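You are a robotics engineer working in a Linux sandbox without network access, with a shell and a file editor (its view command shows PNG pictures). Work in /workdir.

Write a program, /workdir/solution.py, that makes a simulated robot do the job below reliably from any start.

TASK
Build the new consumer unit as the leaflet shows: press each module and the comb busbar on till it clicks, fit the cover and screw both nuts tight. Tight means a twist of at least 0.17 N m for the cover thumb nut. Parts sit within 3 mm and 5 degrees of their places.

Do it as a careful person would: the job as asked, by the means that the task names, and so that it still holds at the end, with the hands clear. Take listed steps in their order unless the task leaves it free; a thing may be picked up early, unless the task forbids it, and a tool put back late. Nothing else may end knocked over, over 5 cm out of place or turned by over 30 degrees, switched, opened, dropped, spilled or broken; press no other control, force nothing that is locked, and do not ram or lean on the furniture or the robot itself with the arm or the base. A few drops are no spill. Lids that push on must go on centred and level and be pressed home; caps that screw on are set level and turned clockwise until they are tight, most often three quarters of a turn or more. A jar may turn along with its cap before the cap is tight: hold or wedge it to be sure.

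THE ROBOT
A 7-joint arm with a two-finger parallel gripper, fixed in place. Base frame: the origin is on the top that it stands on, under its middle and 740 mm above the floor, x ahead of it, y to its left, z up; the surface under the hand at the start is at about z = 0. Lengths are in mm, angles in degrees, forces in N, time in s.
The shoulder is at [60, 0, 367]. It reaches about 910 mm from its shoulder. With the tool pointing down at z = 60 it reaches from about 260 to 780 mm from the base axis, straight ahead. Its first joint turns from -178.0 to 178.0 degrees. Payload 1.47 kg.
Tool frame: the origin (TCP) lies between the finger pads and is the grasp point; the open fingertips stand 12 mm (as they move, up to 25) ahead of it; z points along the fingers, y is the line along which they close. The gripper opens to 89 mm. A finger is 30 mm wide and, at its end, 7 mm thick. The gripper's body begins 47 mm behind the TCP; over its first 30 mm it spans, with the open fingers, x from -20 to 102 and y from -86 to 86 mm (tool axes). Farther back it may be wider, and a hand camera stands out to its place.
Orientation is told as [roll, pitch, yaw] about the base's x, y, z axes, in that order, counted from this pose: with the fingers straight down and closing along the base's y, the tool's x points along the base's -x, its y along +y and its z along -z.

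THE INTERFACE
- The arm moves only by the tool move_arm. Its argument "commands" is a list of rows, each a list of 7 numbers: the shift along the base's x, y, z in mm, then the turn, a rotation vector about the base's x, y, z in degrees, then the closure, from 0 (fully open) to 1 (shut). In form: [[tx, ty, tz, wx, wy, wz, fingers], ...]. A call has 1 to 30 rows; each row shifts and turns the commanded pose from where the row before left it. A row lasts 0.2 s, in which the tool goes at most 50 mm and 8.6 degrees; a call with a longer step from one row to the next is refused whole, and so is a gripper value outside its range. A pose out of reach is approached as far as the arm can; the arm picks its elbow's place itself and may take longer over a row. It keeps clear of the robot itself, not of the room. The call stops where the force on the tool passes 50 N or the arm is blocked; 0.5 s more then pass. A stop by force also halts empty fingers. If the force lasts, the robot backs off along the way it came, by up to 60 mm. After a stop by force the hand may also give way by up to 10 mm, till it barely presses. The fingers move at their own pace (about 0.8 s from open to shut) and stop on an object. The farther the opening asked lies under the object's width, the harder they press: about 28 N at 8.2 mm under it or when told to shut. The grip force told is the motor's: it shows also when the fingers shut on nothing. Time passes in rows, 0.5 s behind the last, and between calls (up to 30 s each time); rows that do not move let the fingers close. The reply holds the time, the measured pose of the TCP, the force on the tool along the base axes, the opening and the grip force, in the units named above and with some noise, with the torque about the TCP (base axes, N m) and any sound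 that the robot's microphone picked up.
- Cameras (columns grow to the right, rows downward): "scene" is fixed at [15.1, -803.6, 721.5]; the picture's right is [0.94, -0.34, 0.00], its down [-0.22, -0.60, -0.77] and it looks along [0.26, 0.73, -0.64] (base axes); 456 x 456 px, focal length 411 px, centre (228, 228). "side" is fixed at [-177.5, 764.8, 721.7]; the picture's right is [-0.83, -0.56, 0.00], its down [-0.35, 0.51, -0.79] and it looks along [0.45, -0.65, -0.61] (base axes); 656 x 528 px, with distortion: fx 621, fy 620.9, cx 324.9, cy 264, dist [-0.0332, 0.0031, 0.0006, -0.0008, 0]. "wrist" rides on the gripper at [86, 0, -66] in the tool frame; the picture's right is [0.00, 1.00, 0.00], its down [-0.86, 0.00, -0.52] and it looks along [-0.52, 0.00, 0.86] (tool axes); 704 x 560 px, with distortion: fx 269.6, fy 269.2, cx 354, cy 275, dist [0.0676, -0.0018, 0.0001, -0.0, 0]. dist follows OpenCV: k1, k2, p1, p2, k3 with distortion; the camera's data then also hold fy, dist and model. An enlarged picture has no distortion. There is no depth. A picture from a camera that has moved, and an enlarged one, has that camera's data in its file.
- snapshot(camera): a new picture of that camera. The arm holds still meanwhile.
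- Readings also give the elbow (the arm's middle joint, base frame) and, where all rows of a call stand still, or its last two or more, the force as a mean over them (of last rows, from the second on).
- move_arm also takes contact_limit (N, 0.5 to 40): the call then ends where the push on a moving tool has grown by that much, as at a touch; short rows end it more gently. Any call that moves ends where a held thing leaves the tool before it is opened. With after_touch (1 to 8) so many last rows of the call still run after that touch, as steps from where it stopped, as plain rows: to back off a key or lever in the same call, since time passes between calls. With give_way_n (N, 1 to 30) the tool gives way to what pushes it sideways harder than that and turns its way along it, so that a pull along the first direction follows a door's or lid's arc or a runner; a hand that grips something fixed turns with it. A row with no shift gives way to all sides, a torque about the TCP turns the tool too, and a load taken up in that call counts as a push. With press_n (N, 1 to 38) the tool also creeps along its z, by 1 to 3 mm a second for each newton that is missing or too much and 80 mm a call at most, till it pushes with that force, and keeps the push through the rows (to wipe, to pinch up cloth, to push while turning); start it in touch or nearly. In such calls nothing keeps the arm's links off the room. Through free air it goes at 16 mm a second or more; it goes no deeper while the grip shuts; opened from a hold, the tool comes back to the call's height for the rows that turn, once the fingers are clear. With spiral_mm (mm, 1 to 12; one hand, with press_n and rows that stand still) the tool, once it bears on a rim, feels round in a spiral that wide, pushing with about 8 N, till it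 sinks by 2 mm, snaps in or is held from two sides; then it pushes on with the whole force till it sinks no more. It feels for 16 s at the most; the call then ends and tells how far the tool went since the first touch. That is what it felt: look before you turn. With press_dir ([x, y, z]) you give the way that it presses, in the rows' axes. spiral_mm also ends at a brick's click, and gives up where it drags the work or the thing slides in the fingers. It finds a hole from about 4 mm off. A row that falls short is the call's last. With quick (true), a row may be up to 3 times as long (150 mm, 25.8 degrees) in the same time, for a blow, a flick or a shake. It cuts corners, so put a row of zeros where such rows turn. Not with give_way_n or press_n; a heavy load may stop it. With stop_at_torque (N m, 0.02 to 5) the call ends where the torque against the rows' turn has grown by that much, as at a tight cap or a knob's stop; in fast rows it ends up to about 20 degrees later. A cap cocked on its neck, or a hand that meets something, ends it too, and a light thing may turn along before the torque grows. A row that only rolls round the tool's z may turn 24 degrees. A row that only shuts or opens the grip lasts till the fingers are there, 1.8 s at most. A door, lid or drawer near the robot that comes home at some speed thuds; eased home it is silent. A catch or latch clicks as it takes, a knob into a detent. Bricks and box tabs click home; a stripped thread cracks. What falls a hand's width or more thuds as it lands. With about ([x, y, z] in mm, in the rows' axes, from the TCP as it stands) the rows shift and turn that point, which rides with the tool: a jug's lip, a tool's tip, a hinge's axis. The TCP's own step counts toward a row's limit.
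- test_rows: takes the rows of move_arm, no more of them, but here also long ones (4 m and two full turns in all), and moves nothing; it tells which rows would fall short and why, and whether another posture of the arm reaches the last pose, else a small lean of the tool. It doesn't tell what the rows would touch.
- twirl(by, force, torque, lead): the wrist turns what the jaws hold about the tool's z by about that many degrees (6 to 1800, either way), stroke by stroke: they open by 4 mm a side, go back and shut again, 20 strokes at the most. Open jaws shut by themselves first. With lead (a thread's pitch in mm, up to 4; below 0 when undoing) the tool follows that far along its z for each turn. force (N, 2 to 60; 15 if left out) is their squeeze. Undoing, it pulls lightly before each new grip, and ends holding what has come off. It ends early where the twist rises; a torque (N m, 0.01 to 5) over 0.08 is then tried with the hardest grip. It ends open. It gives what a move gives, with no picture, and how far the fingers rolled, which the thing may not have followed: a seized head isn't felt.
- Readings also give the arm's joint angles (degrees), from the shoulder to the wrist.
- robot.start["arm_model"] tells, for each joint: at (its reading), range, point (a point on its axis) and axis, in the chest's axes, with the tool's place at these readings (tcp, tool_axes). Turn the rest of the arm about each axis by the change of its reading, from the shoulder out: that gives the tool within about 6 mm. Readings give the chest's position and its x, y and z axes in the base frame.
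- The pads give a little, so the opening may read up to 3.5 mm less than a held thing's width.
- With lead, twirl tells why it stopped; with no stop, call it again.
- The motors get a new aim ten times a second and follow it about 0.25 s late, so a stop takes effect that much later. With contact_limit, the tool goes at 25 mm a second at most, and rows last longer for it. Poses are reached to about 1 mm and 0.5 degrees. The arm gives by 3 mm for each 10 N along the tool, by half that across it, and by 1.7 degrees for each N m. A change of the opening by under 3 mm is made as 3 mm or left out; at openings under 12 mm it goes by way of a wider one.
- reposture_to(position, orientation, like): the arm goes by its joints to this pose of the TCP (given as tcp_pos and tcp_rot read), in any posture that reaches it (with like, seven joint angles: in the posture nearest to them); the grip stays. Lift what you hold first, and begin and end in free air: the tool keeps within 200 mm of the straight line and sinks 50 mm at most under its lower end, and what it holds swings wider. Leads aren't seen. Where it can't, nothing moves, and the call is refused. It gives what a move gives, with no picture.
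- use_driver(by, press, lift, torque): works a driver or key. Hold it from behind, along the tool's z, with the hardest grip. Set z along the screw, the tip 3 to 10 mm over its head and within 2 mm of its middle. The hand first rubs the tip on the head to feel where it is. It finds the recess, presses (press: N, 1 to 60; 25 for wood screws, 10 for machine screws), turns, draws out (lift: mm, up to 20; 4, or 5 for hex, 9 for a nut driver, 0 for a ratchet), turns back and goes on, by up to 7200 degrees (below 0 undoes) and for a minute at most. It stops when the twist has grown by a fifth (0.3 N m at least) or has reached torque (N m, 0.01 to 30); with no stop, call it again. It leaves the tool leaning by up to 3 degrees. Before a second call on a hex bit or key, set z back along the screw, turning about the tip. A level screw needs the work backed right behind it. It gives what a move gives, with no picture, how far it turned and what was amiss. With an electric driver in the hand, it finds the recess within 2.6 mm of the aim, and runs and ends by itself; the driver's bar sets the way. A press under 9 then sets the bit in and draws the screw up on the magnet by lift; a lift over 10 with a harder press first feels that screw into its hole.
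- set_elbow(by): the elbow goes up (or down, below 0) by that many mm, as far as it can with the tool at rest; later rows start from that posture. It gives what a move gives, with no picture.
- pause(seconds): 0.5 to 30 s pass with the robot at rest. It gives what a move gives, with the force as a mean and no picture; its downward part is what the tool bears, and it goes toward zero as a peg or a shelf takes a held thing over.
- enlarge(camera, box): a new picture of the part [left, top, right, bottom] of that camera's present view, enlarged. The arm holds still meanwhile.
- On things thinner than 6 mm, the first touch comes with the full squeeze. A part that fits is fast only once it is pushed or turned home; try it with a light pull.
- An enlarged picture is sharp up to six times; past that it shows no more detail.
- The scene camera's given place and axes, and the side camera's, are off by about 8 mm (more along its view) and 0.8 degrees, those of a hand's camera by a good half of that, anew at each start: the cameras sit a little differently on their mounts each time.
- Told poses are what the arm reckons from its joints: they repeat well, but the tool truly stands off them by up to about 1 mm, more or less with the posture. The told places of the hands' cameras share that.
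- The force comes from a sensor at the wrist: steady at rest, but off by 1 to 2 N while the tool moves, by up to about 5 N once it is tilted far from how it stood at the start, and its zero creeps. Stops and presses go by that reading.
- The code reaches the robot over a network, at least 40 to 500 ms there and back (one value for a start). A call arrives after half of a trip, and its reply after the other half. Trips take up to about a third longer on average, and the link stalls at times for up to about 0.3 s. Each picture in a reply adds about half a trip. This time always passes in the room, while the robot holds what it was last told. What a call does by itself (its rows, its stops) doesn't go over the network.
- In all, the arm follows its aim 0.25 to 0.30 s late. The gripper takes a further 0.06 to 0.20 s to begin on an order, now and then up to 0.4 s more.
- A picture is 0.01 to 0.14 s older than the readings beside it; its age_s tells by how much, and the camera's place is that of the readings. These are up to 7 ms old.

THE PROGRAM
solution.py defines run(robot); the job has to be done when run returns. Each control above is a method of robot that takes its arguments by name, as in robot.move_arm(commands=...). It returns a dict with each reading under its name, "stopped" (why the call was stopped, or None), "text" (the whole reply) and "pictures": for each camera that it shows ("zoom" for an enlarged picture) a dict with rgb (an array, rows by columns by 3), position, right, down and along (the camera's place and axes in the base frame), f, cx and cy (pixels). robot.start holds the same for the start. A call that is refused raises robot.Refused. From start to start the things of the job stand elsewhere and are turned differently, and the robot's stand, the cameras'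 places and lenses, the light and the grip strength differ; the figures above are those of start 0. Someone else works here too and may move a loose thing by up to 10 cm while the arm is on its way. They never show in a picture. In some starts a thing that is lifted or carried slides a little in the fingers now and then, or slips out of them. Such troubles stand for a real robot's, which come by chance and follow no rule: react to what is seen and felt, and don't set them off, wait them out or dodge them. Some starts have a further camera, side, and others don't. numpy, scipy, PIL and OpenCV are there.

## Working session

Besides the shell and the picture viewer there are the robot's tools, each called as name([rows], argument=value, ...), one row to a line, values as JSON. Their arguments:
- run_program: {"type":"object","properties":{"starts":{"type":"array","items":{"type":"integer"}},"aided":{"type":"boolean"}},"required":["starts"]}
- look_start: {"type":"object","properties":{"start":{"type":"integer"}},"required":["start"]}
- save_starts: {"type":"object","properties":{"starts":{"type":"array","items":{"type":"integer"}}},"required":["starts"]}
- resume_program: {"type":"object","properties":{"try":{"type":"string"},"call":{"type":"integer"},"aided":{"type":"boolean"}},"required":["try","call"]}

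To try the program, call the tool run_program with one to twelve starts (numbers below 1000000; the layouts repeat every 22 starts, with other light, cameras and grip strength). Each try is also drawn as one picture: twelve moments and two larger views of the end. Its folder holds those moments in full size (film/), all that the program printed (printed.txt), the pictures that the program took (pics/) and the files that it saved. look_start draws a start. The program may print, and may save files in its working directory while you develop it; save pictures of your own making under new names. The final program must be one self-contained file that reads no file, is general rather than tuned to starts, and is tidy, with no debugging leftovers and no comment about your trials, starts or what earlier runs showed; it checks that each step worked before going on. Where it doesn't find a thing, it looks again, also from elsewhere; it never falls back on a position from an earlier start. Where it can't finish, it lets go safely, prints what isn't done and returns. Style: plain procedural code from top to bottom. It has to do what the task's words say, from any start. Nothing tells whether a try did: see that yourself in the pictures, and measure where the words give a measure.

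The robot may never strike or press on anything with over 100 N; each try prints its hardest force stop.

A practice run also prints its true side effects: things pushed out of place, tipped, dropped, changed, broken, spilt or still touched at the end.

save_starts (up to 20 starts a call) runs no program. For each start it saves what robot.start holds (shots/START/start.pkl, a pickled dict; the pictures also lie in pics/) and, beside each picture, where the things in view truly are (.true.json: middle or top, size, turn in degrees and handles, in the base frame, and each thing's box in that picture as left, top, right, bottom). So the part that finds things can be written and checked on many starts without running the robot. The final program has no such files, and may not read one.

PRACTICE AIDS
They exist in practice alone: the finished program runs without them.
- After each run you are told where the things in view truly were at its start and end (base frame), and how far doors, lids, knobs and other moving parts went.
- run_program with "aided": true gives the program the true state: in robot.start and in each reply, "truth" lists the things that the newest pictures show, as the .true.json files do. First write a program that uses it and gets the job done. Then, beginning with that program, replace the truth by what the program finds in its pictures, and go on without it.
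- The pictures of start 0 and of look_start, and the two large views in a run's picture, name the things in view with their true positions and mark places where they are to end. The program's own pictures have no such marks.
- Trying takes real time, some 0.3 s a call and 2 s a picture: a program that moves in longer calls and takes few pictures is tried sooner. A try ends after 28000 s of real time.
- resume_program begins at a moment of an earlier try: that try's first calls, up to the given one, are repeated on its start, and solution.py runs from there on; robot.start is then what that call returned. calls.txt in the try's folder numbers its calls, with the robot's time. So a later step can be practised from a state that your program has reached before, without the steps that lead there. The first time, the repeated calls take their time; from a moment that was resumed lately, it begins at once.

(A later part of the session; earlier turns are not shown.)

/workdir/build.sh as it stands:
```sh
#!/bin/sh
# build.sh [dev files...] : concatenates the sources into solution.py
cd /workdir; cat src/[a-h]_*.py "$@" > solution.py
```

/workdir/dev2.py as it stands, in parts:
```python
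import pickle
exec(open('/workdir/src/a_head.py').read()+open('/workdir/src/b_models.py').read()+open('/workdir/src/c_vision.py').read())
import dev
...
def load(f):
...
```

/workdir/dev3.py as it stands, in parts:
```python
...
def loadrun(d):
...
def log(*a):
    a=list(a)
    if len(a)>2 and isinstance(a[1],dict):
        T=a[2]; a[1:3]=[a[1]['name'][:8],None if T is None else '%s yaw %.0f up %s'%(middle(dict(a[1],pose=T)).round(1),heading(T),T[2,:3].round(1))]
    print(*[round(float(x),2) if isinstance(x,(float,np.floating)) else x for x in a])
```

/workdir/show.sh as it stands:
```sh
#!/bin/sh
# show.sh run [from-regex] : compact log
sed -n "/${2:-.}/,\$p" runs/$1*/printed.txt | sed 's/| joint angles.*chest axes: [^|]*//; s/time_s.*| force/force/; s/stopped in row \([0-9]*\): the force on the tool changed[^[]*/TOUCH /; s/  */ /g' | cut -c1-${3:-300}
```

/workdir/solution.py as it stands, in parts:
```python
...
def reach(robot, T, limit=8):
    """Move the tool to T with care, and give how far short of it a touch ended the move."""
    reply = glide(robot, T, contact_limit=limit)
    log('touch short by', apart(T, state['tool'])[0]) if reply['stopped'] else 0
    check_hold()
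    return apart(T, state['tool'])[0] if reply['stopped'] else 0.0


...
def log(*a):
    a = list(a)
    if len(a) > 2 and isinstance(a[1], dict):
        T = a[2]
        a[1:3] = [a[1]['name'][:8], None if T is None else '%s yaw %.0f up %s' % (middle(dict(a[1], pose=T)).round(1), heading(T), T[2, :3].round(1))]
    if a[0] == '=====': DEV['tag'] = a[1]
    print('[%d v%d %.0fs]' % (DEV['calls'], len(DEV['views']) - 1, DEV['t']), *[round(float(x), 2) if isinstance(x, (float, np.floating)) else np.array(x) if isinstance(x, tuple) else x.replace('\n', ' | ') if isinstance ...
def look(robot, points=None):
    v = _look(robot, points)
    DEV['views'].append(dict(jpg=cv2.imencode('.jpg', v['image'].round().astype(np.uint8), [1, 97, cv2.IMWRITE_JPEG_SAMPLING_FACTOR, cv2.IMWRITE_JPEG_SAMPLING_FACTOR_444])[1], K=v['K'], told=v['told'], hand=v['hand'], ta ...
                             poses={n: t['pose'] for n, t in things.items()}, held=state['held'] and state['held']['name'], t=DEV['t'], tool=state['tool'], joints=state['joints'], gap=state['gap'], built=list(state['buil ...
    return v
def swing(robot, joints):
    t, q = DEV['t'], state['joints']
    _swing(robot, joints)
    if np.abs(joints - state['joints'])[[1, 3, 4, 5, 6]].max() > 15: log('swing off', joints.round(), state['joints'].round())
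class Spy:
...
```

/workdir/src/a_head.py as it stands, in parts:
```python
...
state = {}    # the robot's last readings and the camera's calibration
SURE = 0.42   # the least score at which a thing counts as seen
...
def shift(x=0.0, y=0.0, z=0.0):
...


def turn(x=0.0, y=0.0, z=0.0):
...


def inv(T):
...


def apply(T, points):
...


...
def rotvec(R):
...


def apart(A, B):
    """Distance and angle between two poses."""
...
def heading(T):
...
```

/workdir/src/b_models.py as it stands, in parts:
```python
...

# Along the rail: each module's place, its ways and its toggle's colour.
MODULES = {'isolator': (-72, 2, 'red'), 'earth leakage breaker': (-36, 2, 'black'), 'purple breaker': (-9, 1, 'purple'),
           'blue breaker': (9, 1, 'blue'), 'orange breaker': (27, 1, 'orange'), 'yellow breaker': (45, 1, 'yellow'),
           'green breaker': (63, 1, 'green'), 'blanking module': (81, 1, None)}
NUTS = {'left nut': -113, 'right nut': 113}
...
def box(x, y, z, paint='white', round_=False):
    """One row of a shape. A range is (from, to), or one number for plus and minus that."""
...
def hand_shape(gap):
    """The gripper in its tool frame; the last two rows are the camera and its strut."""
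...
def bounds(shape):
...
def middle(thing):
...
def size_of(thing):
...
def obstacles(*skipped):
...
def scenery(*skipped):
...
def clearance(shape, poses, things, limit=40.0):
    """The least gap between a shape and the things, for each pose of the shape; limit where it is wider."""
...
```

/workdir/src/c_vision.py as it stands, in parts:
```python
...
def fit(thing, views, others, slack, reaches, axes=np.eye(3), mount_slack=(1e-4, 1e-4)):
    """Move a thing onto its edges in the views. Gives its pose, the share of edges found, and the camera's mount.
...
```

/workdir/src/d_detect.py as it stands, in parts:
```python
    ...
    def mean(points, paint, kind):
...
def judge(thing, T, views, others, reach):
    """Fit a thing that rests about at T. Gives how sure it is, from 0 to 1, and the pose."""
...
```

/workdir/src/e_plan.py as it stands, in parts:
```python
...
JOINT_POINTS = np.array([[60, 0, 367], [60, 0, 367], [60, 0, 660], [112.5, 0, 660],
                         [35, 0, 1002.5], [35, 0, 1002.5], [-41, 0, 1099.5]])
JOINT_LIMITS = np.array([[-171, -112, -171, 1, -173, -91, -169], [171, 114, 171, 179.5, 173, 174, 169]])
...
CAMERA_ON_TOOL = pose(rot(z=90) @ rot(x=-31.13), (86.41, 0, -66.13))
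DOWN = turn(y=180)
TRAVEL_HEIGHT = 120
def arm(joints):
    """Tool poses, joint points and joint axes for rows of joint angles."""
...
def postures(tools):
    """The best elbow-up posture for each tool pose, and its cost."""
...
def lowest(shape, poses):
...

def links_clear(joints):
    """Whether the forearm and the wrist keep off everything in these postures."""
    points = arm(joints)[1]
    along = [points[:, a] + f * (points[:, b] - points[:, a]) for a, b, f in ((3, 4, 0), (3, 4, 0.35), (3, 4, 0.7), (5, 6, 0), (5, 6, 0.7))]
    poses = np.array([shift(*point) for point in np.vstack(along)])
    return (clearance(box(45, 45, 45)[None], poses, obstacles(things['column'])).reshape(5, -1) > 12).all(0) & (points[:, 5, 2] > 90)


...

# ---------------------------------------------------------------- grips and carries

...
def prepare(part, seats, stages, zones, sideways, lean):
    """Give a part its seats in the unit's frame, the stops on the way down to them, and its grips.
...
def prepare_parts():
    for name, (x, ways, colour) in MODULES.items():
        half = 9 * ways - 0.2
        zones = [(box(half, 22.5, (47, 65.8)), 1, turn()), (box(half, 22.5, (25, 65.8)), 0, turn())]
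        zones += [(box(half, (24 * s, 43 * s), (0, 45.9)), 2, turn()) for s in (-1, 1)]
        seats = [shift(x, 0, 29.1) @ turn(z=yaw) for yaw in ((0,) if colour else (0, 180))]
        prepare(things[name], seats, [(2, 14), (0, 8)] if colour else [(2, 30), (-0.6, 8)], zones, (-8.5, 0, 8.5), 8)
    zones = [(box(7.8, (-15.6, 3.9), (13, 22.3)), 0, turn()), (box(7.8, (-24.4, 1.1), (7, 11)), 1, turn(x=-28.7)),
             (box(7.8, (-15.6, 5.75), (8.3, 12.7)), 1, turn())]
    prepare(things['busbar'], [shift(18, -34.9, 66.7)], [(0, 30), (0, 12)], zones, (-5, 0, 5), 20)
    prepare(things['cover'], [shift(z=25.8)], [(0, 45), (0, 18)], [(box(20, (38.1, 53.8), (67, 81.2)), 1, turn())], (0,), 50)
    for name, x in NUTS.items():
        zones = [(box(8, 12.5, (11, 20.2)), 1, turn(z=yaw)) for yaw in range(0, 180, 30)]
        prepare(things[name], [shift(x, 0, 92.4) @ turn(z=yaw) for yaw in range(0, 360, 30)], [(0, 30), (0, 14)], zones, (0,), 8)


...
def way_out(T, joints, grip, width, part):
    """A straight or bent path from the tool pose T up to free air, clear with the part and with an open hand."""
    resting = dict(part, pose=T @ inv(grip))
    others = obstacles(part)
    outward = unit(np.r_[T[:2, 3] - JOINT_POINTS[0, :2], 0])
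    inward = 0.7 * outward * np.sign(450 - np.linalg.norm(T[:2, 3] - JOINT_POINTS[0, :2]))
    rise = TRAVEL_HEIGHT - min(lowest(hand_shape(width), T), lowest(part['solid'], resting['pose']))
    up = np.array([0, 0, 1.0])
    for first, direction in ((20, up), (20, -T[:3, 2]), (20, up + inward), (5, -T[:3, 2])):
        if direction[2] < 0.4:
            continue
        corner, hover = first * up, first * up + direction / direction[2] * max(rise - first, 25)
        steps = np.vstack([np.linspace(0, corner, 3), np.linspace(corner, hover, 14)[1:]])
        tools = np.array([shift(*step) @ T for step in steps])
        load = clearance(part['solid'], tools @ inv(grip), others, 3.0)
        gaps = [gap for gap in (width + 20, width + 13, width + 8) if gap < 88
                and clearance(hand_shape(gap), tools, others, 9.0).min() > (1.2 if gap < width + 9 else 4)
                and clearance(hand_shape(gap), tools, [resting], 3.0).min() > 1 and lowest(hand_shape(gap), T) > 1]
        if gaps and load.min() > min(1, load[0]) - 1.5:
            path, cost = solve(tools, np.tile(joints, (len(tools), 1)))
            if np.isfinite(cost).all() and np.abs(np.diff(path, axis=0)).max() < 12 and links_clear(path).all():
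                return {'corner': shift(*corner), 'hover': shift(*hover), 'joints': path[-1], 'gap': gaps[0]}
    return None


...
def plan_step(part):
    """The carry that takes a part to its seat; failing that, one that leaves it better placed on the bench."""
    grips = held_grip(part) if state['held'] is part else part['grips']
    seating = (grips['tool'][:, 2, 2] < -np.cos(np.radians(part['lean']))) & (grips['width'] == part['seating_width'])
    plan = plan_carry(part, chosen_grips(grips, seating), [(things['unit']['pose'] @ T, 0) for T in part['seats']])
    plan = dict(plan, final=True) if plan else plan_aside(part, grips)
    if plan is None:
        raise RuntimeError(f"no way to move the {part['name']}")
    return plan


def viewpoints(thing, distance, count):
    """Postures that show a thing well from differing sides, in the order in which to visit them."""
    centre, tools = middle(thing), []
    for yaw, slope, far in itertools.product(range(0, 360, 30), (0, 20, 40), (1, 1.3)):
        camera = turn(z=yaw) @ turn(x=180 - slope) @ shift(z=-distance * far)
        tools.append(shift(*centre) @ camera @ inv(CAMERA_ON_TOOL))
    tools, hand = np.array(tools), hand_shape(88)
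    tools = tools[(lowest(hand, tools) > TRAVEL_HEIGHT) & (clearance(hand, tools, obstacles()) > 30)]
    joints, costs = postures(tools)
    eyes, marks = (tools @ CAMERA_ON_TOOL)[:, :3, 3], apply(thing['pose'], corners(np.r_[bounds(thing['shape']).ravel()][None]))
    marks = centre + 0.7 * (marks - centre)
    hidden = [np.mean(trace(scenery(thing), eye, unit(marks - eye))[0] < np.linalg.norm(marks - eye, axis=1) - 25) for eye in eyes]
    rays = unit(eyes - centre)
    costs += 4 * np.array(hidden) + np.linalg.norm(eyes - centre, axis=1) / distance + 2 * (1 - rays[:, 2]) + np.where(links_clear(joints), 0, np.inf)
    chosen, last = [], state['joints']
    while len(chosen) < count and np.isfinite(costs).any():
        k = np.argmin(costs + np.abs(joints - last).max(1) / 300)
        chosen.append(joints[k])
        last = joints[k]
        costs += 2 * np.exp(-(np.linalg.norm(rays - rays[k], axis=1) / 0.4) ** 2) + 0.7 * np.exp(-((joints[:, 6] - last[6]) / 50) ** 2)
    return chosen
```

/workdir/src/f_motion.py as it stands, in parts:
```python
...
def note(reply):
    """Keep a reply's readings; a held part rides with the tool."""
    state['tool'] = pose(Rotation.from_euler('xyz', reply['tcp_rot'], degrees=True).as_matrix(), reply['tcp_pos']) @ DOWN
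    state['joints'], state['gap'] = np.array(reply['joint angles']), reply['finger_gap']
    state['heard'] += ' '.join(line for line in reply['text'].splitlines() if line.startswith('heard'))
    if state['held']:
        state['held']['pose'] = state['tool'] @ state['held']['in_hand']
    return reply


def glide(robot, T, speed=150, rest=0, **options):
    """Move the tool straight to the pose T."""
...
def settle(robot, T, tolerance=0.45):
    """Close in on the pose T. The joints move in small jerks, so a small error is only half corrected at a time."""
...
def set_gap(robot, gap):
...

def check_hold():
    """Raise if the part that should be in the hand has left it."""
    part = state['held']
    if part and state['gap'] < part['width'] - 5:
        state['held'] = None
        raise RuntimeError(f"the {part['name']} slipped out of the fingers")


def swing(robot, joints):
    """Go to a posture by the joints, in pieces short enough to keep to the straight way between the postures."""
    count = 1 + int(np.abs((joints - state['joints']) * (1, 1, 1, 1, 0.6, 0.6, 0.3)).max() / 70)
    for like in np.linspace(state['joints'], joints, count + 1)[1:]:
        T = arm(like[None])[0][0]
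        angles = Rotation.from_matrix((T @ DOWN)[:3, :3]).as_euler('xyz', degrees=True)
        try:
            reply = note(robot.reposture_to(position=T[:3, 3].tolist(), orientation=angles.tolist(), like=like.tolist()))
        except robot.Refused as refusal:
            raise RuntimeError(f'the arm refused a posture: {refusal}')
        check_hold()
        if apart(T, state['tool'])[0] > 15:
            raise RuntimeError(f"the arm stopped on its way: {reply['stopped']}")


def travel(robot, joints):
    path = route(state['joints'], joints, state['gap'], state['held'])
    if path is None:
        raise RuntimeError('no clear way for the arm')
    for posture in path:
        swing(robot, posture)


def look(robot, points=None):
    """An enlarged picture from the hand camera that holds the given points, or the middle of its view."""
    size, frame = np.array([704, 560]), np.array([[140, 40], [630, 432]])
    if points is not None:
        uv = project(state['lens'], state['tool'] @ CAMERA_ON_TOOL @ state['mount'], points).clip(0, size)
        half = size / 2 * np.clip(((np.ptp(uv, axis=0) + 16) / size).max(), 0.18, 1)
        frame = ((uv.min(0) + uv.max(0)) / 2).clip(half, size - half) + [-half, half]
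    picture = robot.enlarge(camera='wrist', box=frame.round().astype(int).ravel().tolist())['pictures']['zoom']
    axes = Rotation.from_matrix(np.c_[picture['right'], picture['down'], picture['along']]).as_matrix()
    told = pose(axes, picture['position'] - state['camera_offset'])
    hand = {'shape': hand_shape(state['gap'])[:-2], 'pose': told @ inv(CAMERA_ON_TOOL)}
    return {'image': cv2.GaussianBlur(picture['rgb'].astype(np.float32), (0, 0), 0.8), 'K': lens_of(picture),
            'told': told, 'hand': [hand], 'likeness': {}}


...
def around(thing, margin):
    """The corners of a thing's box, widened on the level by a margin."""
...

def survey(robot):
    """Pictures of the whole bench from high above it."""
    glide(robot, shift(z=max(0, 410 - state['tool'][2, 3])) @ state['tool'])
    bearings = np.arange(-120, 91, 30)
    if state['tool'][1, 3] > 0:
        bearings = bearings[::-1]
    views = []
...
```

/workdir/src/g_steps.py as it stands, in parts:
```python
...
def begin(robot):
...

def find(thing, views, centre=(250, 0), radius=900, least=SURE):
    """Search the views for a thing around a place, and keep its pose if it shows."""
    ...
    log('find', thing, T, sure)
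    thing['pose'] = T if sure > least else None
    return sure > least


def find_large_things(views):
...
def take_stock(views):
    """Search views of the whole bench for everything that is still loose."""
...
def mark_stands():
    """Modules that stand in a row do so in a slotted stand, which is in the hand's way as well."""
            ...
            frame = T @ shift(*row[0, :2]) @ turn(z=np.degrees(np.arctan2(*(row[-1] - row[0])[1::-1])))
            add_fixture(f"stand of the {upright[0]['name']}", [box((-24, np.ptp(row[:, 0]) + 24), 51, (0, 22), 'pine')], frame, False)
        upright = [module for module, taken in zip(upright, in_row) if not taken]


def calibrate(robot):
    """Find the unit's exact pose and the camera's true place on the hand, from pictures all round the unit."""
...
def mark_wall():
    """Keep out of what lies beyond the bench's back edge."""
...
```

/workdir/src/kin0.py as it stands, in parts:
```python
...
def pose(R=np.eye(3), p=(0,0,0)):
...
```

```bash
cd /workdir; mkdir -p old; mv src/e1.py src/e2.py src/e3.py src/e4.py src/x1.py src/kin0.py old/; cp -r src old/src_c3
python3 - <<'E'
import re
p='/workdir/src/e_plan.py'; s=open(p).read()
a=s.index('def links_clear'); b=s.index('# ---------------------------------------------------------------- grips and carries')
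s=s[:a]+'''def link_gaps(joints):
    """How far the forearm and the wrist keep off everything in these postures."""
    points = arm(joints)[1]
    along = [points[:, a] + f * (points[:, b] - points[:, a]) for a, b, f in ((3, 4, 0), (3, 4, 0.35), (3, 4, 0.7), (5, 6, 0), (5, 6, 0.7))]
    poses = np.array([shift(*point) for point in np.vstack(along)])
    gaps = clearance(box(45, 45, 45)[None], poses, obstacles(things['column']))
    return np.minimum(gaps.reshape(5, -1).min(0), points[:, 5, 2] - 80)


def span(a, b):
    """How far apart two postures are; the joints near the hand count for less."""
    return np.abs((b - a) * (1, 1, 1, 1, 0.6, 0.6, 0.3)).max(-1)


def route(start, goal, gap, part=None):
    """Postures that lead from one posture to another, above the bench's things and around the tall ones."""
    bodies = [(hand_shape(gap), np.eye(4))] + ([(part['solid'], part['in_hand'])] if part else [])

    def gaps(joints):
        tools = arm(joints)[0]
        heights = np.min([lowest(shape, tools @ T) for shape, T in bodies], 0) - TRAVEL_HEIGHT + 35
        rooms = np.min([clearance(shape, tools @ T, obstacles(part)) for shape, T in bodies], 0)
        return np.c_[heights, rooms, link_gaps(joints) + 8]

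    def clear(a, b):
        joints = np.linspace(a, b, int(span(a, b) / 2.5) + 2)
        near_ends = [end - 3 + 0.1 * np.abs(joints - q).max(1, keepdims=True) for end, q in zip(ends, (start, goal))]
        return (gaps(joints) > np.minimum(*near_ends).clip(None, 20)).all()

    ends, random = gaps(np.array([start, goal])), np.random.default_rng()
    trees, path = [[[start]], [[goal]]], [start, goal] if clear(start, goal) else None
    for n in range(800):
        if path:
            break
        stray = min(2, 0.3 + n / 80) * (random.normal(size=7) * (15, 10, 0, 12, 20, 20, 30) + (0, -12, 0, 0, 0, 0, 0))
        aim = (start + random.random(7) * (goal - start) + stray).clip(*JOINT_LIMITS)
        branch = min(trees[n % 2], key=lambda way: span(way[-1], aim))
        tip = branch[-1] + (aim - branch[-1]) * min(1, 30 / span(branch[-1], aim))
        if clear(branch[-1], tip):
            trees[n % 2].append(branch + [tip])
            rest = min(trees[1 - n % 2], key=lambda way: span(way[-1], tip))
            if clear(tip, rest[-1]):
                path = (branch + [tip] + rest[::-1])[::1 - 2 * (n % 2)]
    if path is None:
        raise RuntimeError('there is no clear way for the arm')
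    stops = [0]
    while stops[-1] < len(path) - 1:
        stops.append(next(k for k in range(len(path) - 1, stops[-1], -1) if k == stops[-1] + 1 or clear(path[stops[-1]], path[k])))
    return [path[k] for k in stops[1:]]


'''+s[b:]
s=s.replace("and links_clear(path).all():","and link_gaps(path).min() > 12:")
s=s.replace("np.where(links_clear(joints), 0, np.inf)","np.where(link_gaps(joints) > 12, 0, np.inf)")
s=s.replace("""        seats = [shift(x, 0, 29.1) @ turn(z=yaw) for yaw in ((0,) if colour else (0, 180))]
        prepare(things[name], seats, [""","""        prepare(things[name], [shift(x, 0, 29.1)], [""")
s=s.replace("""raise RuntimeError(f"no way to move the {part['name']}")""","""raise RuntimeError('there is no way to move it')""")
open(p,'w').write(s)

p='/workdir/src/f_motion.py'; s=open(p).read()
a=s.index('def check_hold'); b=s.index('def look(')
s=s[:a]+'''def check_hold():
    """Raise if the part that should be in the hand has left it."""
    if state['held'] and state['gap'] < state['held']['width'] - 5:
        state['held'] = None
        raise RuntimeError('it slipped out of the fingers')


def lift(robot, height):
    """Raise the hand, and what it holds, straight up to a height."""
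    low = lowest(hand_shape(state['gap']), state['tool'])
    if state['held']:
        low = min(low, lowest(state['held']['solid'], state['held']['pose']))
    glide(robot, shift(z=max(0, height - low)) @ state['tool'], 80, rest=2)


def swing(robot, joints):
    """Go to a posture by the joints, in pieces short enough to keep to the straight way between the postures."""
    for like in np.linspace(state['joints'], joints, 2 + int(span(state['joints'], joints) / 70))[1:]:
        T = arm(like[None])[0][0]
        angles = Rotation.from_matrix((T @ DOWN)[:3, :3]).as_euler('xyz', degrees=True)
        reply = note(robot.reposture_to(position=T[:3, 3].tolist(), orientation=angles.tolist(), like=like.tolist()))
        check_hold()
        if apart(T, state['tool'])[0] > 15:
            raise RuntimeError(f"the arm stopped on its way ({reply['stopped']})")


def travel(robot, joints):
    for posture in route(state['joints'], joints, state['gap'], state['held']):
        swing(robot, posture)


'''+s[b:]
a=s.index('def survey(')
s=s[:a]+'''def survey(robot, radius):
    """Pictures of the whole bench, from a ring high above it."""
    cameras = np.array([shift(x=JOINT_POINTS[0, 0]) @ turn(z=bearing) @ shift(radius, 0, 500) @ turn(x=180) for bearing in range(-120, 91, 30)])
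    stops, costs = postures(cameras @ inv(CAMERA_ON_TOOL))
    views = []
    for joints in stops[np.isfinite(costs)][::-1 if state['tool'][1, 3] > 0 else 1]:
        travel(robot, joints)
        views.append(look(robot))
    return views


'''
open(p,'w').write(s)

p='/workdir/src/g_steps.py'; s=open(p).read()
s=s.replace("""    thing['pose'] = T if sure > least else None
    return sure > least
""","""    if sure > least:
        thing['pose'] = same_way(thing, T, thing['pose'])
    return sure > least
""")
s=s.replace('''def find(thing, views,''','''def same_way(thing, T, model):
    """The blanking module looks alike both ways round: of its two poses, take the one that is like the model pose."""
    if thing['name'] == BLANK and model is not None and T[:3, 1] @ model[:3, 1] < 0:
        return T @ turn(z=180)
    return T


def find(thing, views,''')
s=s.replace("""frame, False)
        upright =""","""frame, False)
            for module in itertools.compress(upright, in_row):
                module['pose'] = same_way(module, module['pose'], T)
        upright =""")
open(p,'w').write(s)
p='/workdir/src/b_models.py'; s=open(p).read()
s=s.replace("MODULES = {","BLANK = 'blanking module'\nMODULES = {").replace("'blanking module': (81","BLANK: (81")
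s=s.replace("# Along the rail: each module's place, its ways and its toggle's colour.\nBLANK = 'blanking module'\n","BLANK = 'blanking module'\n# Along the rail: each module's place, its ways and its toggle's colour.\n")
open(p,'w').write(s)
E
cat > src/h_job.py <<'E'
# ---------------------------------------------------------------- handling the parts

def close_views(robot, part, margin):
    views = []
    for joints in viewpoints(part, 220 + 0.4 * size_of(part), 2):
        travel(robot, joints)
        views.append(look(robot, around(part, margin)))
    return views


def locate(robot, part):
    """Find a part's exact pose from close by; where it isn't there, look over the whole bench, each time from elsewhere."""
    for radius in (None, 440, 330, 520):
        if radius:
            part['pose'] = None
            take_stock(survey(robot, radius))
        if part['pose'] is not None and find(part, close_views(robot, part, 60), middle(part), 200):
            return
    raise RuntimeError("it can't be found")


def reach(robot, T, limit=8):
    """Move the tool to T with care, and give how far short of it a touch ended the move."""
    reply = glide(robot, T, contact_limit=limit)
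    log('reach', reply['stopped'], apart(T, state['tool'])[0])
    check_hold()
    return apart(T, state['tool'])[0] if reply['stopped'] else 0.0


def leave(robot, way):
    """Take the way out from where the tool is."""
    start = state['tool']
    for step, speed in ((way['corner'], 40), (way['hover'], 100)):
        glide(robot, step @ start, speed)
        check_hold()


def see_in_hand(part, plan, view):
    """Fit the held part in a view. Raise if it has slid or turned between the pads by more than the plan allows."""
    tool, slack = state['tool'], (4, 0.5, 3, 1, 6, 1)
    T, edges, _ = fit(part, [view], scenery(part), slack, (4, 3, 2.5, 2, 1.5, 1, 0.8, 0.8), tool[:3, :3])
    log('in hand', edges, part, inv(tool) @ T)
    part.update(pose=T, in_hand=inv(tool) @ T)
    distance, angle = apart(plan['grip'], inv(part['in_hand']))
    if distance > 2.5 or angle > 4:
        raise RuntimeError('it has moved in the fingers')


def take(robot, part, plan):
    """Grip a part as planned and lift it."""
    way, planned = plan['pick'], part['pose']
    set_gap(robot, way['gap'])
    travel(robot, way['joints'])
    sure, T = judge(part, planned, [look(robot, around(part, 25))], scenery(part), 4)
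    log('hover', part, T, sure, apart(planned, T))
    if sure < 0.7 * SURE or apart(planned, T)[0] > 6:
        raise RuntimeError("it isn't where it was")
    part['pose'], T = T, T @ plan['grip']
    settle(robot, way['hover'] @ T, 0.6)
    start = state['tool']
    if reach(robot, way['corner'] @ T) > 3 or reach(robot, T) > 3:
        glide(robot, start, 60)
        part['pose'] = None
        raise RuntimeError('the fingers met something on their way to it')
    settle(robot, T, 0.6)
    part.update(in_hand=inv(state['tool']) @ part['pose'], width=plan['width'])
    set_gap(robot, plan['width'] - 10)
    log('grip', state['gap'], DEV['reply']['grip_force'], DEV['reply']['force'])
    if not -4.5 < state['gap'] - plan['width'] < 2.5:
        let_go(robot, way)
        raise RuntimeError("the fingers didn't close on it as they should")
    state['held'] = part
    leave(robot, way)
    see_in_hand(part, plan, look(robot, around(part, 15)))


def let_go(robot, way):
    state['held'] = None
    set_gap(robot, way['gap'])
    leave(robot, way)


def put_down(robot, part, plan):
    """Stand the held part on the bench."""
    way = plan['place']
    travel(robot, way['joints'])
    see_in_hand(part, plan, look(robot, around(part, 15)))
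    T = plan['target'] @ inv(part['in_hand'])
    settle(robot, way['hover'] @ T, 0.6)
    start = state['tool']
    if reach(robot, way['corner'] @ T) > 3 or reach(robot, shift(z=-4) @ T, 4) > 8:
        glide(robot, start, 60)
        raise RuntimeError('it met something on its way down to the bench')
    log('put', part['pose'][2, 3] - plan['target'][2, 3])
    let_go(robot, way)


# ---------------------------------------------------------------- fitting the parts

def built_unit():
    """The unit and what is already fitted to it, as one thing."""
    shapes = [things['unit']['shape']]
    for name in state['built'][1:]:
        shapes.append(things[name]['shape'] + np.r_[np.tile(things[name]['seat'][:3, 3], 2), 0, 0])
    return dict(things['unit'], shape=np.vstack(shapes))


def press(robot, force, **options):
    note(robot.move_arm(commands=[[0] * 6 + [state['closure']]] * 6, press_n=force, press_dir=[0, 0, -1], **options))
    log('press', force, options, DEV['reply']['force'], DEV['reply']['text'] if options else '')
    check_hold()


def lower(robot, part, T, allowed):
    """Lower the held part straight down to the pose T. If it meets a rim more than allowed above that, feel for the way in."""
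    tool = T @ inv(part['in_hand'])
    if reach(robot, tool, 5) > allowed:
        press(robot, 8, spiral_mm=2)
        if reach(robot, shift(z=tool[2, 3] - state['tool'][2, 3]) @ state['tool'], 5) > allowed:
            raise RuntimeError('it caught on its way down to its seat')
    log('lowered', (inv(T) @ part['pose'])[:3, 3])


def line_up(robot, part, plan):
    """Lower the held part to just over its seat, steering by pictures that show both. Gives the seat as last seen."""
    part['seat'], built = inv(things['unit']['pose']) @ plan['target'], built_unit()
    travel(robot, plan['place']['joints'])
    for aside, height in part['stages'] + part['stages'][-1:]:
        target = dict(part, pose=built['pose'] @ part['seat'])
        view = look(robot, np.vstack([around(part, 15), around(target, 30)]))
        see_in_hand(part, plan, view)
        built['pose'], edges, _ = fit(built, [view], [part], (3, 3, 0.5, 0.05, 0.05, 0.5), (3, 2, 1.5, 1, 0.8))
        log('sight', edges, (inv(things['unit']['pose']) @ built['pose'])[:3, 3], 'off', inv(built['pose'] @ part['seat']) @ part['pose'])
        stage = built['pose'] @ shift(aside, 0, height) @ part['seat']
        rise = max(0, part['pose'][2, 3] - stage[2, 3])
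        settle(robot, shift(z=rise) @ stage @ inv(part['in_hand']))
        if rise > 2:
            lower(robot, part, stage, 1.5)
    return built['pose'] @ part['seat']


def press_home(robot, part, seat):
    """Press a module or the busbar on, harder and harder, till it is heard to click."""
    state['heard'] = ''
    lower(robot, part, shift(z=-2) @ seat, 8)
    for force in (14, 26, 38, 38):
        if 'snap' not in state['heard']:
            press(robot, force)
            log('at', (inv(seat) @ part['pose'])[:3, 3])
    press(robot, 3)
    if 'snap' not in state['heard']:
        if part['name'] == BLANK:
            part['in_hand'] = part['in_hand'] @ turn(z=180)
        raise RuntimeError("it didn't click")


def set_on(robot, part, seat):
    lower(robot, part, shift(z=-2) @ seat, 3.5)


def screw_on(robot, part, seat):
    """Set a nut on its stud and turn it till the twist shows it to be tight."""
    lower(robot, part, shift(z=4) @ seat, 5)
    state['held'] = None
    for _ in range(6):
        reply = note(robot.twirl(by=1080, force=15, torque=0.25, lead=1.0))
        state['closure'] = 1 - state['gap'] / 88.7
        log('twirl', (inv(seat) @ state['tool'] @ part['in_hand'])[:3, 3], reply['text'])
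        if 'torque asked for' in (reply['stopped'] or ''):
            return
    raise RuntimeError("it doesn't come tight")


def check_seat(robot, part):
    """Raise unless pictures from two sides show the part on its seat."""
    part['pose'] = seat = things['unit']['pose'] @ part['seat']
    part['pose'], edges, _ = fit(part, close_views(robot, part, 30), scenery(part), (3,) * 6, (5, 4, 3, 2, 1.5, 1, 1))
    log('seated', edges, inv(seat) @ part['pose'])
    if edges < 0.45 or apart(seat, part['pose'])[0] > 2.5 or part['pose'][:3, 2] @ seat[:3, 2] < np.cos(np.radians(4)):
        raise RuntimeError("it doesn't sit in its place")


def carry_once(robot, part):
    """Take a part to its seat and make it fast there, or else to a better place on the bench. Gives whether it is fitted."""
    if state['held'] is None:
        locate(robot, part)
    plan = plan_step(part)
    log('plan', plan['final'], plan['width'], plan['place']['gap'], plan['grip'][:3, 3], plan['grip'][:3, 2], plan['target'][:3, 3])
    if state['held'] is None:
        take(robot, part, plan)
    if not plan['final']:
        put_down(robot, part, plan)
        return False
    make_fast = screw_on if part['name'] in NUTS else set_on if part['name'] == 'cover' else press_home
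    make_fast(robot, part, line_up(robot, part, plan))
    let_go(robot, plan['place'])
    check_seat(robot, part)
    return True


def install(robot, part):
    """Fit a part, beginning anew from free air after each mishap. Gives whether it is fitted."""
    for _ in range(10):
        try:
            if carry_once(robot, part):
                return True
        except (RuntimeError, robot.Refused) as trouble:
            print(f"{part['name']}: {trouble}")
            log('TROUBLE', part['name'], str(trouble))
            lift(robot, TRAVEL_HEIGHT + 10)
            if state['held'] and state['gap'] < part['width'] - 5:
                state['held'] = None
    return False


def run(robot):
    begin(robot)
    lift(robot, 400)
    views = survey(robot, 440)
    find_large_things(views)
    calibrate(robot)
    take_stock(views)
    mark_stands()
    mark_wall()
    for name in [*MODULES, 'busbar', 'cover', *NUTS]:
        log('=====', name)
        if not install(robot, things[name]):
            break
        state['built'].append(name)
    lift(robot, 200)
E
cat > src/z_dev.py <<'E'


import pickle, time, traceback
np.set_printoptions(precision=1, suppress=True, linewidth=200)
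DEV = {'views': [], 'truth': [], 'tag': '', 't': 0, 'calls': 0, 'log': [], 'last': None}
_look, _note, _swing, _run = look, note, swing, run
def _fmt(x):
    if isinstance(x, (float, np.floating)): return '%.2f' % x
    if isinstance(x, tuple): x = np.array(x)
    if isinstance(x, np.ndarray) and x.shape == (4, 4): return '%s %s' % (x[:3, 3], rotvec(x[:3, :3]))
    return str(x).replace('\n', ' | ')
def log(*a):
    a = list(a)
    if a[0] == 'reach':
        if not a[1]: return
        a[1] = 'TOUCH' if 'force on the tool changed' in a[1] else a[1]
    if a[0] == 'in hand':
        part, H = a[2:]; change = H @ inv(part['in_hand']); c = apply(part['in_hand'], bounds(part['shape']).mean(0))
        a[2:] = [apply(change, c) - c, rotvec(change[:3, :3])]
    elif len(a) > 2 and isinstance(a[1], dict):
        T = a[2]
        a[1:3] = [a[1]['name'][:8], None if T is None else '%s yaw %.0f up %s' % (middle(dict(a[1], pose=T)).round(1), heading(T), T[2, :3].round(1))]
    if a[0] == '=====': DEV['tag'] = a[1]
    DEV['log'].append('[%d v%d %.0fs] ' % (DEV['calls'], len(DEV['views']) - 1, DEV['t']) + ' '.join(_fmt(x) for x in a))
def look(robot, points=None):
    v = _look(robot, points)
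    DEV['views'].append(dict(jpg=cv2.imencode('.jpg', v['image'].round().astype(np.uint8), [1, 95, cv2.IMWRITE_JPEG_SAMPLING_FACTOR, cv2.IMWRITE_JPEG_SAMPLING_FACTOR_444])[1], K=v['K'], told=v['told'], hand=v['hand'], tag=DEV['tag'], mount=state['mount'],
                             poses={n: t['pose'] for n, t in things.items()}, held=state['held'] and state['held']['name'], t=DEV['t'], tool=state['tool'], joints=state['joints'], gap=state['gap'], built=list(state['built']), truth=DEV.get('lasttruth'), call=DEV['calls']))
    return v
def swing(robot, joints):
    _swing(robot, joints)
    if np.abs(joints - state['joints'])[[1, 3, 4, 5, 6]].max() > 15: log('swing off', joints.round(), state['joints'].round())
class Spy:
    def __init__(self, robot): self.r = robot
    def __getattr__(self, name):
        f = getattr(self.r, name)
        if name in ('start', 'Refused'): return f
        def call(**k):
            r = f(**k); DEV['calls'] += 1; DEV['t'] = r.get('time_s', DEV['t'])
            if 'truth' in r: DEV['lasttruth'] = r['truth']
            if name != 'enlarge': DEV['reply'] = r
            if len(DEV['views']) < 14: DEV['truth'] += r.get('truth', [])
            s = [l for l in r['text'].split('\n') if any(w in l.lower() for w in ('sound', 'thud', 'click', 'crack', 'heard'))]
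            if s: log('SOUND', s)
            if r.get('stopped') and 'contact_limit' not in k: log('STOP', name, r['stopped'], r.get('tcp_pos'), r.get('finger_gap'))
            return r
        return call
def run(robot):
    t0 = time.process_time(); DEV['tag'] = 'survey'
    try:
        _run(Spy(robot))
    except Exception:
        print(traceback.format_exc()[-500:]); log(traceback.format_exc())
    finally:
        log('cpu', time.process_time() - t0, 'built', len(state['built']) - 1); print(DEV['log'][-1])
        open('log.txt', 'w').write('\n'.join(DEV['log']) + '\n')
        pickle.dump(dict(views=DEV['views'], truth=DEV['truth'], state={k: v for k, v in state.items() if k != 'held'},
                         things={n: {k: v for k, v in t.items() if k != 'grips'} for n, t in things.items()}), open('o.pkl', 'wb'))
E
sed -i 's#printed.txt#log.txt#' show.sh
cat >> dev3.py <<'E'
def at(run,i=-1):
    """load a run and set things/state as they were at view i"""
    d=os.path.basename(sorted(glob.glob(f'/workdir/runs/{run}*'))[0]); V,t=loadrun(d); o=pickle.load(open(f'/workdir/runs/{d}/o.pkl','rb')); v=V[i]
    prepare_parts()
    for n,x in o['things'].items():
        if n not in things: things[n]=x
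        if 'seat' in x: things[n]['seat']=x['seat']
        things[n]['pose']=v['poses'].get(n)
    state.update(mount=v['mount'],tool=v['tool'],joints=v['joints'],gap=v['gap'],built=list(v['built']))
    if v['held']:
        p=state['held']=things[v['held']]; p.update(in_hand=inv(v['tool'])@p['pose'],width=v['gap'])
    return V,t
E
cat > /tmp/r.py <<'E'
import sys; sys.path.insert(0,'/workdir')
from dev3 import *
V,t=at('015'); part=state['held']; part['width']=25
plan=plan_step(part); print(link_gaps(state['joints'][None]), route(state['joints'],plan['place']['joints'],25,part))
state['held']=None
r=np.random.default_rng(1); Q=[]
for n in ('leaflet','block','right nut','cover'):
    if things[n]['pose'] is not None: Q+=viewpoints(things[n],250,4)
Q+=[np.array([-60,-20,0,160,170,-60,40.]),np.array([40,-20,0,160,-170,-60,-100.])]
for _ in range(25):
    i,j=r.choice(len(Q),2,replace=False); t0=time.time()
    try: n=len(route(Q[i],Q[j],60))
    except RuntimeError: n='fail'
    print(i,j,n,round(time.time()-t0,2),end='; ')
for rad in (440,330,520):
    cameras = np.array([shift(x=60) @ turn(z=b) @ shift(rad, 0, 500) @ turn(x=180) for b in range(-120, 91, 30)]); q,c=postures(cameras @ inv(CAMERA_ON_TOOL)); print(rad,c,q[3],link_gaps(q))
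E
python3 /tmp/r.py; ./build.sh src/z_dev.py; df -h /workdir | tail -1; du -sh runs/013*
```

```text
[10.81] [array([-86.54,  19.49,   0.  , 120.59,   1.18,  54.92,   2.96])]
8 9 fail 2.27; 0 16 1 0.01; 17 13 1 0.01; 15 5 1 0.0; 14 4 1 0.0; 6 11 1 0.0; 1 0 1 0.0; 12 15 1 0.0; 5 13 1 0.0; 2 13 1 0.0; 2 8 1 0.01; 6 2 1 0.0; 15 3 1 0.0; 4 0 1 0.0; 5 1 1 0.0; 8 2 1 0.01; 17 12 1 0.01; 12 5 1 0.0; 15 4 1 0.0; 2 5 1 0.0; 9 7 2 0.01; 1 7 1 0.0; 13 7 1 0.0; 10 13 1 0.0; 7 0 1 0.0; 440 [0.09 0.07 0.07 0.07 0.07 0.07 0.07 0.07] [ -50.37   -1.01   -0.02  109.21   29.13   84.48 -116.54] [40. 40. 40. 40. 40. 40. 40. 40.]
330 [0.11 0.07 0.07 0.07 0.07 0.07 0.07 0.07] [ -56.61  -20.43   -0.07  127.98   27.51   87.89 -121.51] [40. 40. 40. 40. 40. 40. 40. 40.]
520 [0.09 0.07 0.07 0.07 0.07 0.07 0.07 0.07] [ -47.57   13.81    0.01   91.2    29.61   85.92 -112.6 ] [40. 40. 40. 40. 40. 40. 40. 40.]
/dev/vda        252G  2.7G   79G   4% /
67M	runs/013_start88
```

```bash
cd /workdir; cat >> /tmp/r.py <<'E'
print(Q[8],Q[9]); J=np.linspace(Q[8],Q[9],12); T=arm(J)[0]
print(T[:,:3,3].T, lowest(hand_shape(60),T), clearance(hand_shape(60),T,obstacles()), link_gaps(J))
E
python3 /tmp/r.py | tail -7; du -sh runs/013*/*
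```

```text
8 9 2 0.35; 0 16 1 0.01; 17 13 1 0.01; 15 5 1 0.0; 14 4 1 0.0; 6 11 1 0.0; 1 0 1 0.0; 12 15 1 0.0; 5 13 1 0.0; 2 13 1 0.0; 2 8 1 0.0; 6 2 1 0.0; 15 3 1 0.0; 4 0 1 0.0; 5 1 1 0.0; 8 2 1 0.0; 17 12 1 0.0; 12 5 1 0.0; 15 4 1 0.0; 2 5 1 0.0; 9 7 2 0.02; 1 7 1 0.0; 13 7 1 0.0; 10 13 1 0.0; 7 0 1 0.0; 440 [0.09 0.07 0.07 0.07 0.07 0.07 0.07 0.07] [ -50.37   -1.01   -0.02  109.21   29.13   84.48 -116.54] [40. 40. 40. 40. 40. 40. 40. 40.]
330 [0.11 0.07 0.07 0.07 0.07 0.07 0.07 0.07] [ -56.61  -20.43   -0.07  127.98   27.51   87.89 -121.51] [40. 40. 40. 40. 40. 40. 40. 40.]
520 [0.09 0.07 0.07 0.07 0.07 0.07 0.07 0.07] [ -47.57   13.81    0.01   91.2    29.61   85.92 -112.6 ] [40. 40. 40. 40. 40. 40. 40. 40.]
[-16.   -42.39   0.11 161.38 -21.85  84.23 140.8 ] [-79.17 -45.9    0.01 162.81   6.17  69.94  38.37]
[[ 188.78  182.6   177.14  172.23  167.65  163.16  158.47  153.28  147.3   140.23  131.8   121.77]
 [-128.96 -132.65 -136.63 -141.1  -146.26 -152.24 -159.11 -166.89 -175.53 -184.93 -194.91 -205.25]
 [ 278.91  275.14  271.97  269.4   267.43  266.05  265.25  265.03  265.38  266.29  267.73  269.69]] [253.36 246.5  241.12 237.27 234.91 233.99 234.42 236.07 237.05 239.17 242.48 246.83] [37.28 30.49 26.2  28.69 30.46 34.59 40.   40.   40.   40.   40.   40.  ] [ 40.    30.58  15.36   0.64 -13.41 -26.64 -38.89 -33.68 -19.85  -4.97  10.8   27.34]
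12K	runs/013_start88/calls.txt
2.8M	runs/013_start88/film
1.4M	runs/013_start88/film.png
12M	runs/013_start88/o.pkl
51M	runs/013_start88/pics
32K	runs/013_start88/printed.txt
68K	runs/013_start88/solution.py
```

```bash
cd /workdir; sed -i 's/(random.normal(size=7) \* (15, 10, 0, 12, 20, 20, 30) + (0, -12, 0, 0, 0, 0, 0))/random.normal((0, -5, 0, 0, 0, 0, 0), (15, 15, 0, 18, 20, 20, 30))/' src/e_plan.py; for i in 1 2 3 4 5; do python3 /tmp/r.py | sed -n 2p | cut -c1-30; done; ./build.sh src/z_dev.py
```

```text
8 9 3 0.18; 0 16 1 0.01; 17 13
8 9 3 0.28; 0 16 1 0.01; 17 13
8 9 3 0.26; 0 16 1 0.01; 17 13
8 9 3 0.1; 0 16 1 0.0; 17 13 1
8 9 3 0.23; 0 16 1 0.01; 17 13
```

run_program(starts=[111,112,113], aided=true)

```text
start 111: the program ran to its end; ended at 121 s after 68 calls; force stops 0; side effects: cu main is still touched; picture: runs/017_start111/film.png
truly, at the start (base frame, mm): consumer unit cover middle [428.0, 164.0, 41.0], turned -80.0 degrees; red isolator switch middle [203.0, 321.0, 18.0], turned 22.0 degrees; earth leakage breaker middle [159.0, -507.0, 18.0], turned -100.0 degrees; purple toggle breaker middle [246.0, -363.0, 46.0], turned -88.0 degrees; blue toggle breaker middle [250.0, 50.0, 46.0], turned -90.0 degrees; orange toggle breaker middle [250.0, -516.0, 46.0], turned -88.0 degrees; yellow toggle breaker middle [249.0, 203.0, 46.0], turned -90.0 degrees; green toggle breaker middle [247.0, -408.0, 46.0], turned -88.0 degrees; grey blanking module middle [250.0, 95.0, 41.0], turned -90.0 degrees; comb busbar middle [448.0, -362.0, 8.0], turned 79.0 degrees; cover thumb nut middle [395.0, -588.0, 11.0], turned 16.0 degrees; cover thumb nut middle [412.0, -518.0, 11.0], turned -122.0 degrees; consumer unit leaflet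 middle [602.0, -231.0, 133.0], turned -91.0 degrees
truly, at the end (base frame, mm): consumer unit cover middle [428.0, 164.0, 41.0], turned -80.0 degrees; red isolator switch middle [101.0, 503.0, 249.0], turned -95.0 degrees; earth leakage breaker middle [159.0, -507.0, 18.0], turned -100.0 degrees; purple toggle breaker middle [246.0, -363.0, 46.0], turned -88.0 degrees; blue toggle breaker middle [250.0, 50.0, 46.0], turned -90.0 degrees; orange toggle breaker middle [250.0, -516.0, 46.0], turned -88.0 degrees; yellow toggle breaker middle [249.0, 203.0, 46.0], turned -90.0 degrees; green toggle breaker middle [247.0, -408.0, 46.0], turned -88.0 degrees; grey blanking module middle [250.0, 95.0, 41.0], turned -90.0 degrees; comb busbar middle [448.0, -362.0, 8.0], turned 79.0 degrees; cover thumb nut middle [395.0, -588.0, 11.0], turned 16.0 degrees; cover thumb nut middle [412.0, -518.0, 11.0], turned -122.0 degrees
isolator: it found no way there; nothing moved
isolator: it found no way there; nothing moved
isolator: it found no way there; nothing moved
isolator: it found no way there; nothing moved
isolator: it found no way there; nothing moved
isolator: it found no way there; nothing moved
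isolator: it found no way there; nothing moved
isolator: it found no way there; nothing moved
isolator: it found no way there; nothing moved
isolator: it found no way there; nothing moved
[58 v17 121s] cpu 60.29 built 0

start 112: the program ran to its end; ended at 946 s after 547 calls; force stops 0; side effects: cu grey is still touched; picture: runs/017_start112/film.png
truly, at the start (base frame, mm): consumer unit cover middle [498.0, 343.0, 41.0], turned 69.0 degrees; red isolator switch middle [229.0, 291.0, 46.0], turned -101.0 degrees; earth leakage breaker middle [131.0, -510.0, 18.0], turned 55.0 degrees; purple toggle breaker middle [262.0, -261.0, 46.0], turned -87.0 degrees; blue toggle breaker middle [210.0, 194.0, 46.0], turned -101.0 degrees; orange toggle breaker middle [270.0, -413.0, 46.0], turned -87.0 degrees; yellow toggle breaker middle [240.0, 344.0, 46.0], turned -101.0 degrees; green toggle breaker middle [264.0, -305.0, 46.0], turned -87.0 degrees; grey blanking module middle [335.0, 374.0, 9.0], turned 2.0 degrees; comb busbar middle [415.0, -334.0, 8.0], turned -115.0 degrees; cover thumb nut middle [397.0, -437.0, 11.0], turned -170.0 degrees; cover thumb nut middle [150.0, -267.0, 11.0], turned -14.0 degrees; grooved block middle [370.0, -300.0, 8.0], turned -90.0 degrees; slotted stand middle [266.0, -337.0, 11.0], turned -87.0 degrees; consumer unit leaflet middle [580.0, -86.0, 133.0], turned -90.0 degrees
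truly, at the end (base frame, mm): consumer unit cover middle [498.0, 343.0, 41.0], turned 69.0 degrees; red isolator switch middle [310.0, 22.0, 67.0], turned -90.0 degrees; earth leakage breaker middle [310.0, -14.0, 67.0], turned -90.0 degrees; purple toggle breaker middle [310.0, -41.0, 67.0], turned -90.0 degrees; blue toggle breaker middle [310.0, -59.0, 67.0], turned -90.0 degrees; orange toggle breaker middle [310.0, -77.0, 67.0], turned -90.0 degrees; yellow toggle breaker middle [310.0, -95.0, 67.0], turned -90.0 degrees; green toggle breaker middle [310.0, -113.0, 67.0], turned -90.0 degrees; grey blanking module middle [309.0, -132.0, 233.0], turned 90.0 degrees; comb busbar middle [415.0, -334.0, 8.0], turned -115.0 degrees; cover thumb nut middle [397.0, -437.0, 11.0], turned -170.0 degrees; cover thumb nut middle [150.0, -267.0, 11.0], turned -14.0 degrees; grooved block middle [370.0, -300.0, 8.0], turned -90.0 degrees; consumer unit leaflet middle [580.0, -86.0, 133.0], turned -90.0 degrees; slotted stand middle [266.0, -337.0, 11.0], turned -87.0 degrees
blanking module: it didn't click
blanking module: it has moved in the fingers
blanking module: it didn't click
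blanking module: it has moved in the fingers
blanking module: it caught on its way down to its seat
blanking module: it has moved in the fingers
[547 v118 946s] cpu 99.90 built 7

start 113: the program ran to its end; ended at 776 s after 498 calls; force stops 0; side effects: none; picture: runs/017_start113/film.png
truly, at the start (base frame, mm): consumer unit cover middle [517.0, 390.0, 41.0], turned 16.0 degrees; red isolator switch middle [233.0, 584.0, 18.0], turned -84.0 degrees; earth leakage breaker middle [269.0, -208.0, 46.0], turned -88.0 degrees; purple toggle breaker middle [266.0, -109.0, 46.0], turned -88.0 degrees; blue toggle breaker middle [220.0, 299.0, 46.0], turned -85.0 degrees; orange toggle breaker middle [271.0, -262.0, 46.0], turned -88.0 degrees; yellow toggle breaker middle [207.0, 451.0, 46.0], turned -85.0 degrees; green toggle breaker middle [267.0, -154.0, 46.0], turned -88.0 degrees; grey blanking module middle [217.0, 344.0, 41.0], turned -85.0 degrees; comb busbar middle [409.0, -110.0, 8.0], turned -91.0 degrees; cover thumb nut middle [441.0, -263.0, 11.0], turned 7.0 degrees; cover thumb nut middle [423.0, -320.0, 11.0], turned 42.0 degrees; consumer unit leaflet middle [547.0, -12.0, 133.0], turned -88.0 degrees; slotted stand middle [214.0, 375.0, 11.0], turned -85.0 degrees
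truly, at the end (base frame, mm): consumer unit cover middle [517.0, 390.0, 41.0], turned 16.0 degrees; red isolator switch middle [310.0, 172.0, 67.0], turned -90.0 degrees; earth leakage breaker middle [310.0, 136.0, 67.0], turned -90.0 degrees; purple toggle breaker middle [310.0, 109.0, 67.0], turned -90.0 degrees; blue toggle breaker middle [310.0, 91.0, 67.0], turned -90.0 degrees; orange toggle breaker middle [310.0, 73.0, 67.0], turned -90.0 degrees; yellow toggle breaker middle [310.0, 55.0, 67.0], turned -90.0 degrees; green toggle breaker middle [310.0, 37.0, 67.0], turned -90.0 degrees; grey blanking module middle [310.0, 19.0, 62.0], turned -90.0 degrees; comb busbar middle [409.0, -110.0, 8.0], turned -91.0 degrees; cover thumb nut middle [441.0, -263.0, 11.0], turned 7.0 degrees; cover thumb nut middle [423.0, -320.0, 11.0], turned 42.0 degrees; consumer unit leaflet middle [547.0, -12.0, 133.0], turned -88.0 degrees; grooved block middle [369.0, -150.0, 8.0], turned -89.0 degrees; slotted stand middle [269.0, -186.0, 11.0], turned -88.0 degrees
earth leakage breaker: it has moved in the fingers
blue breaker: it slipped out of the fingers
blue breaker: it caught on its way down to its seat
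blanking module: it caught on its way down to its seat
busbar: there is no way to move it
busbar: there is no way to move it
busbar: there is no way to move it
busbar: there is no way to move it
busbar: there is no way to move it
busbar: there is no way to move it
busbar: there is no way to move it
busbar: there is no way to move it
busbar: there is no way to move it
busbar: there is no way to move it
[498 v118 776s] cpu 108.31 built 8
```

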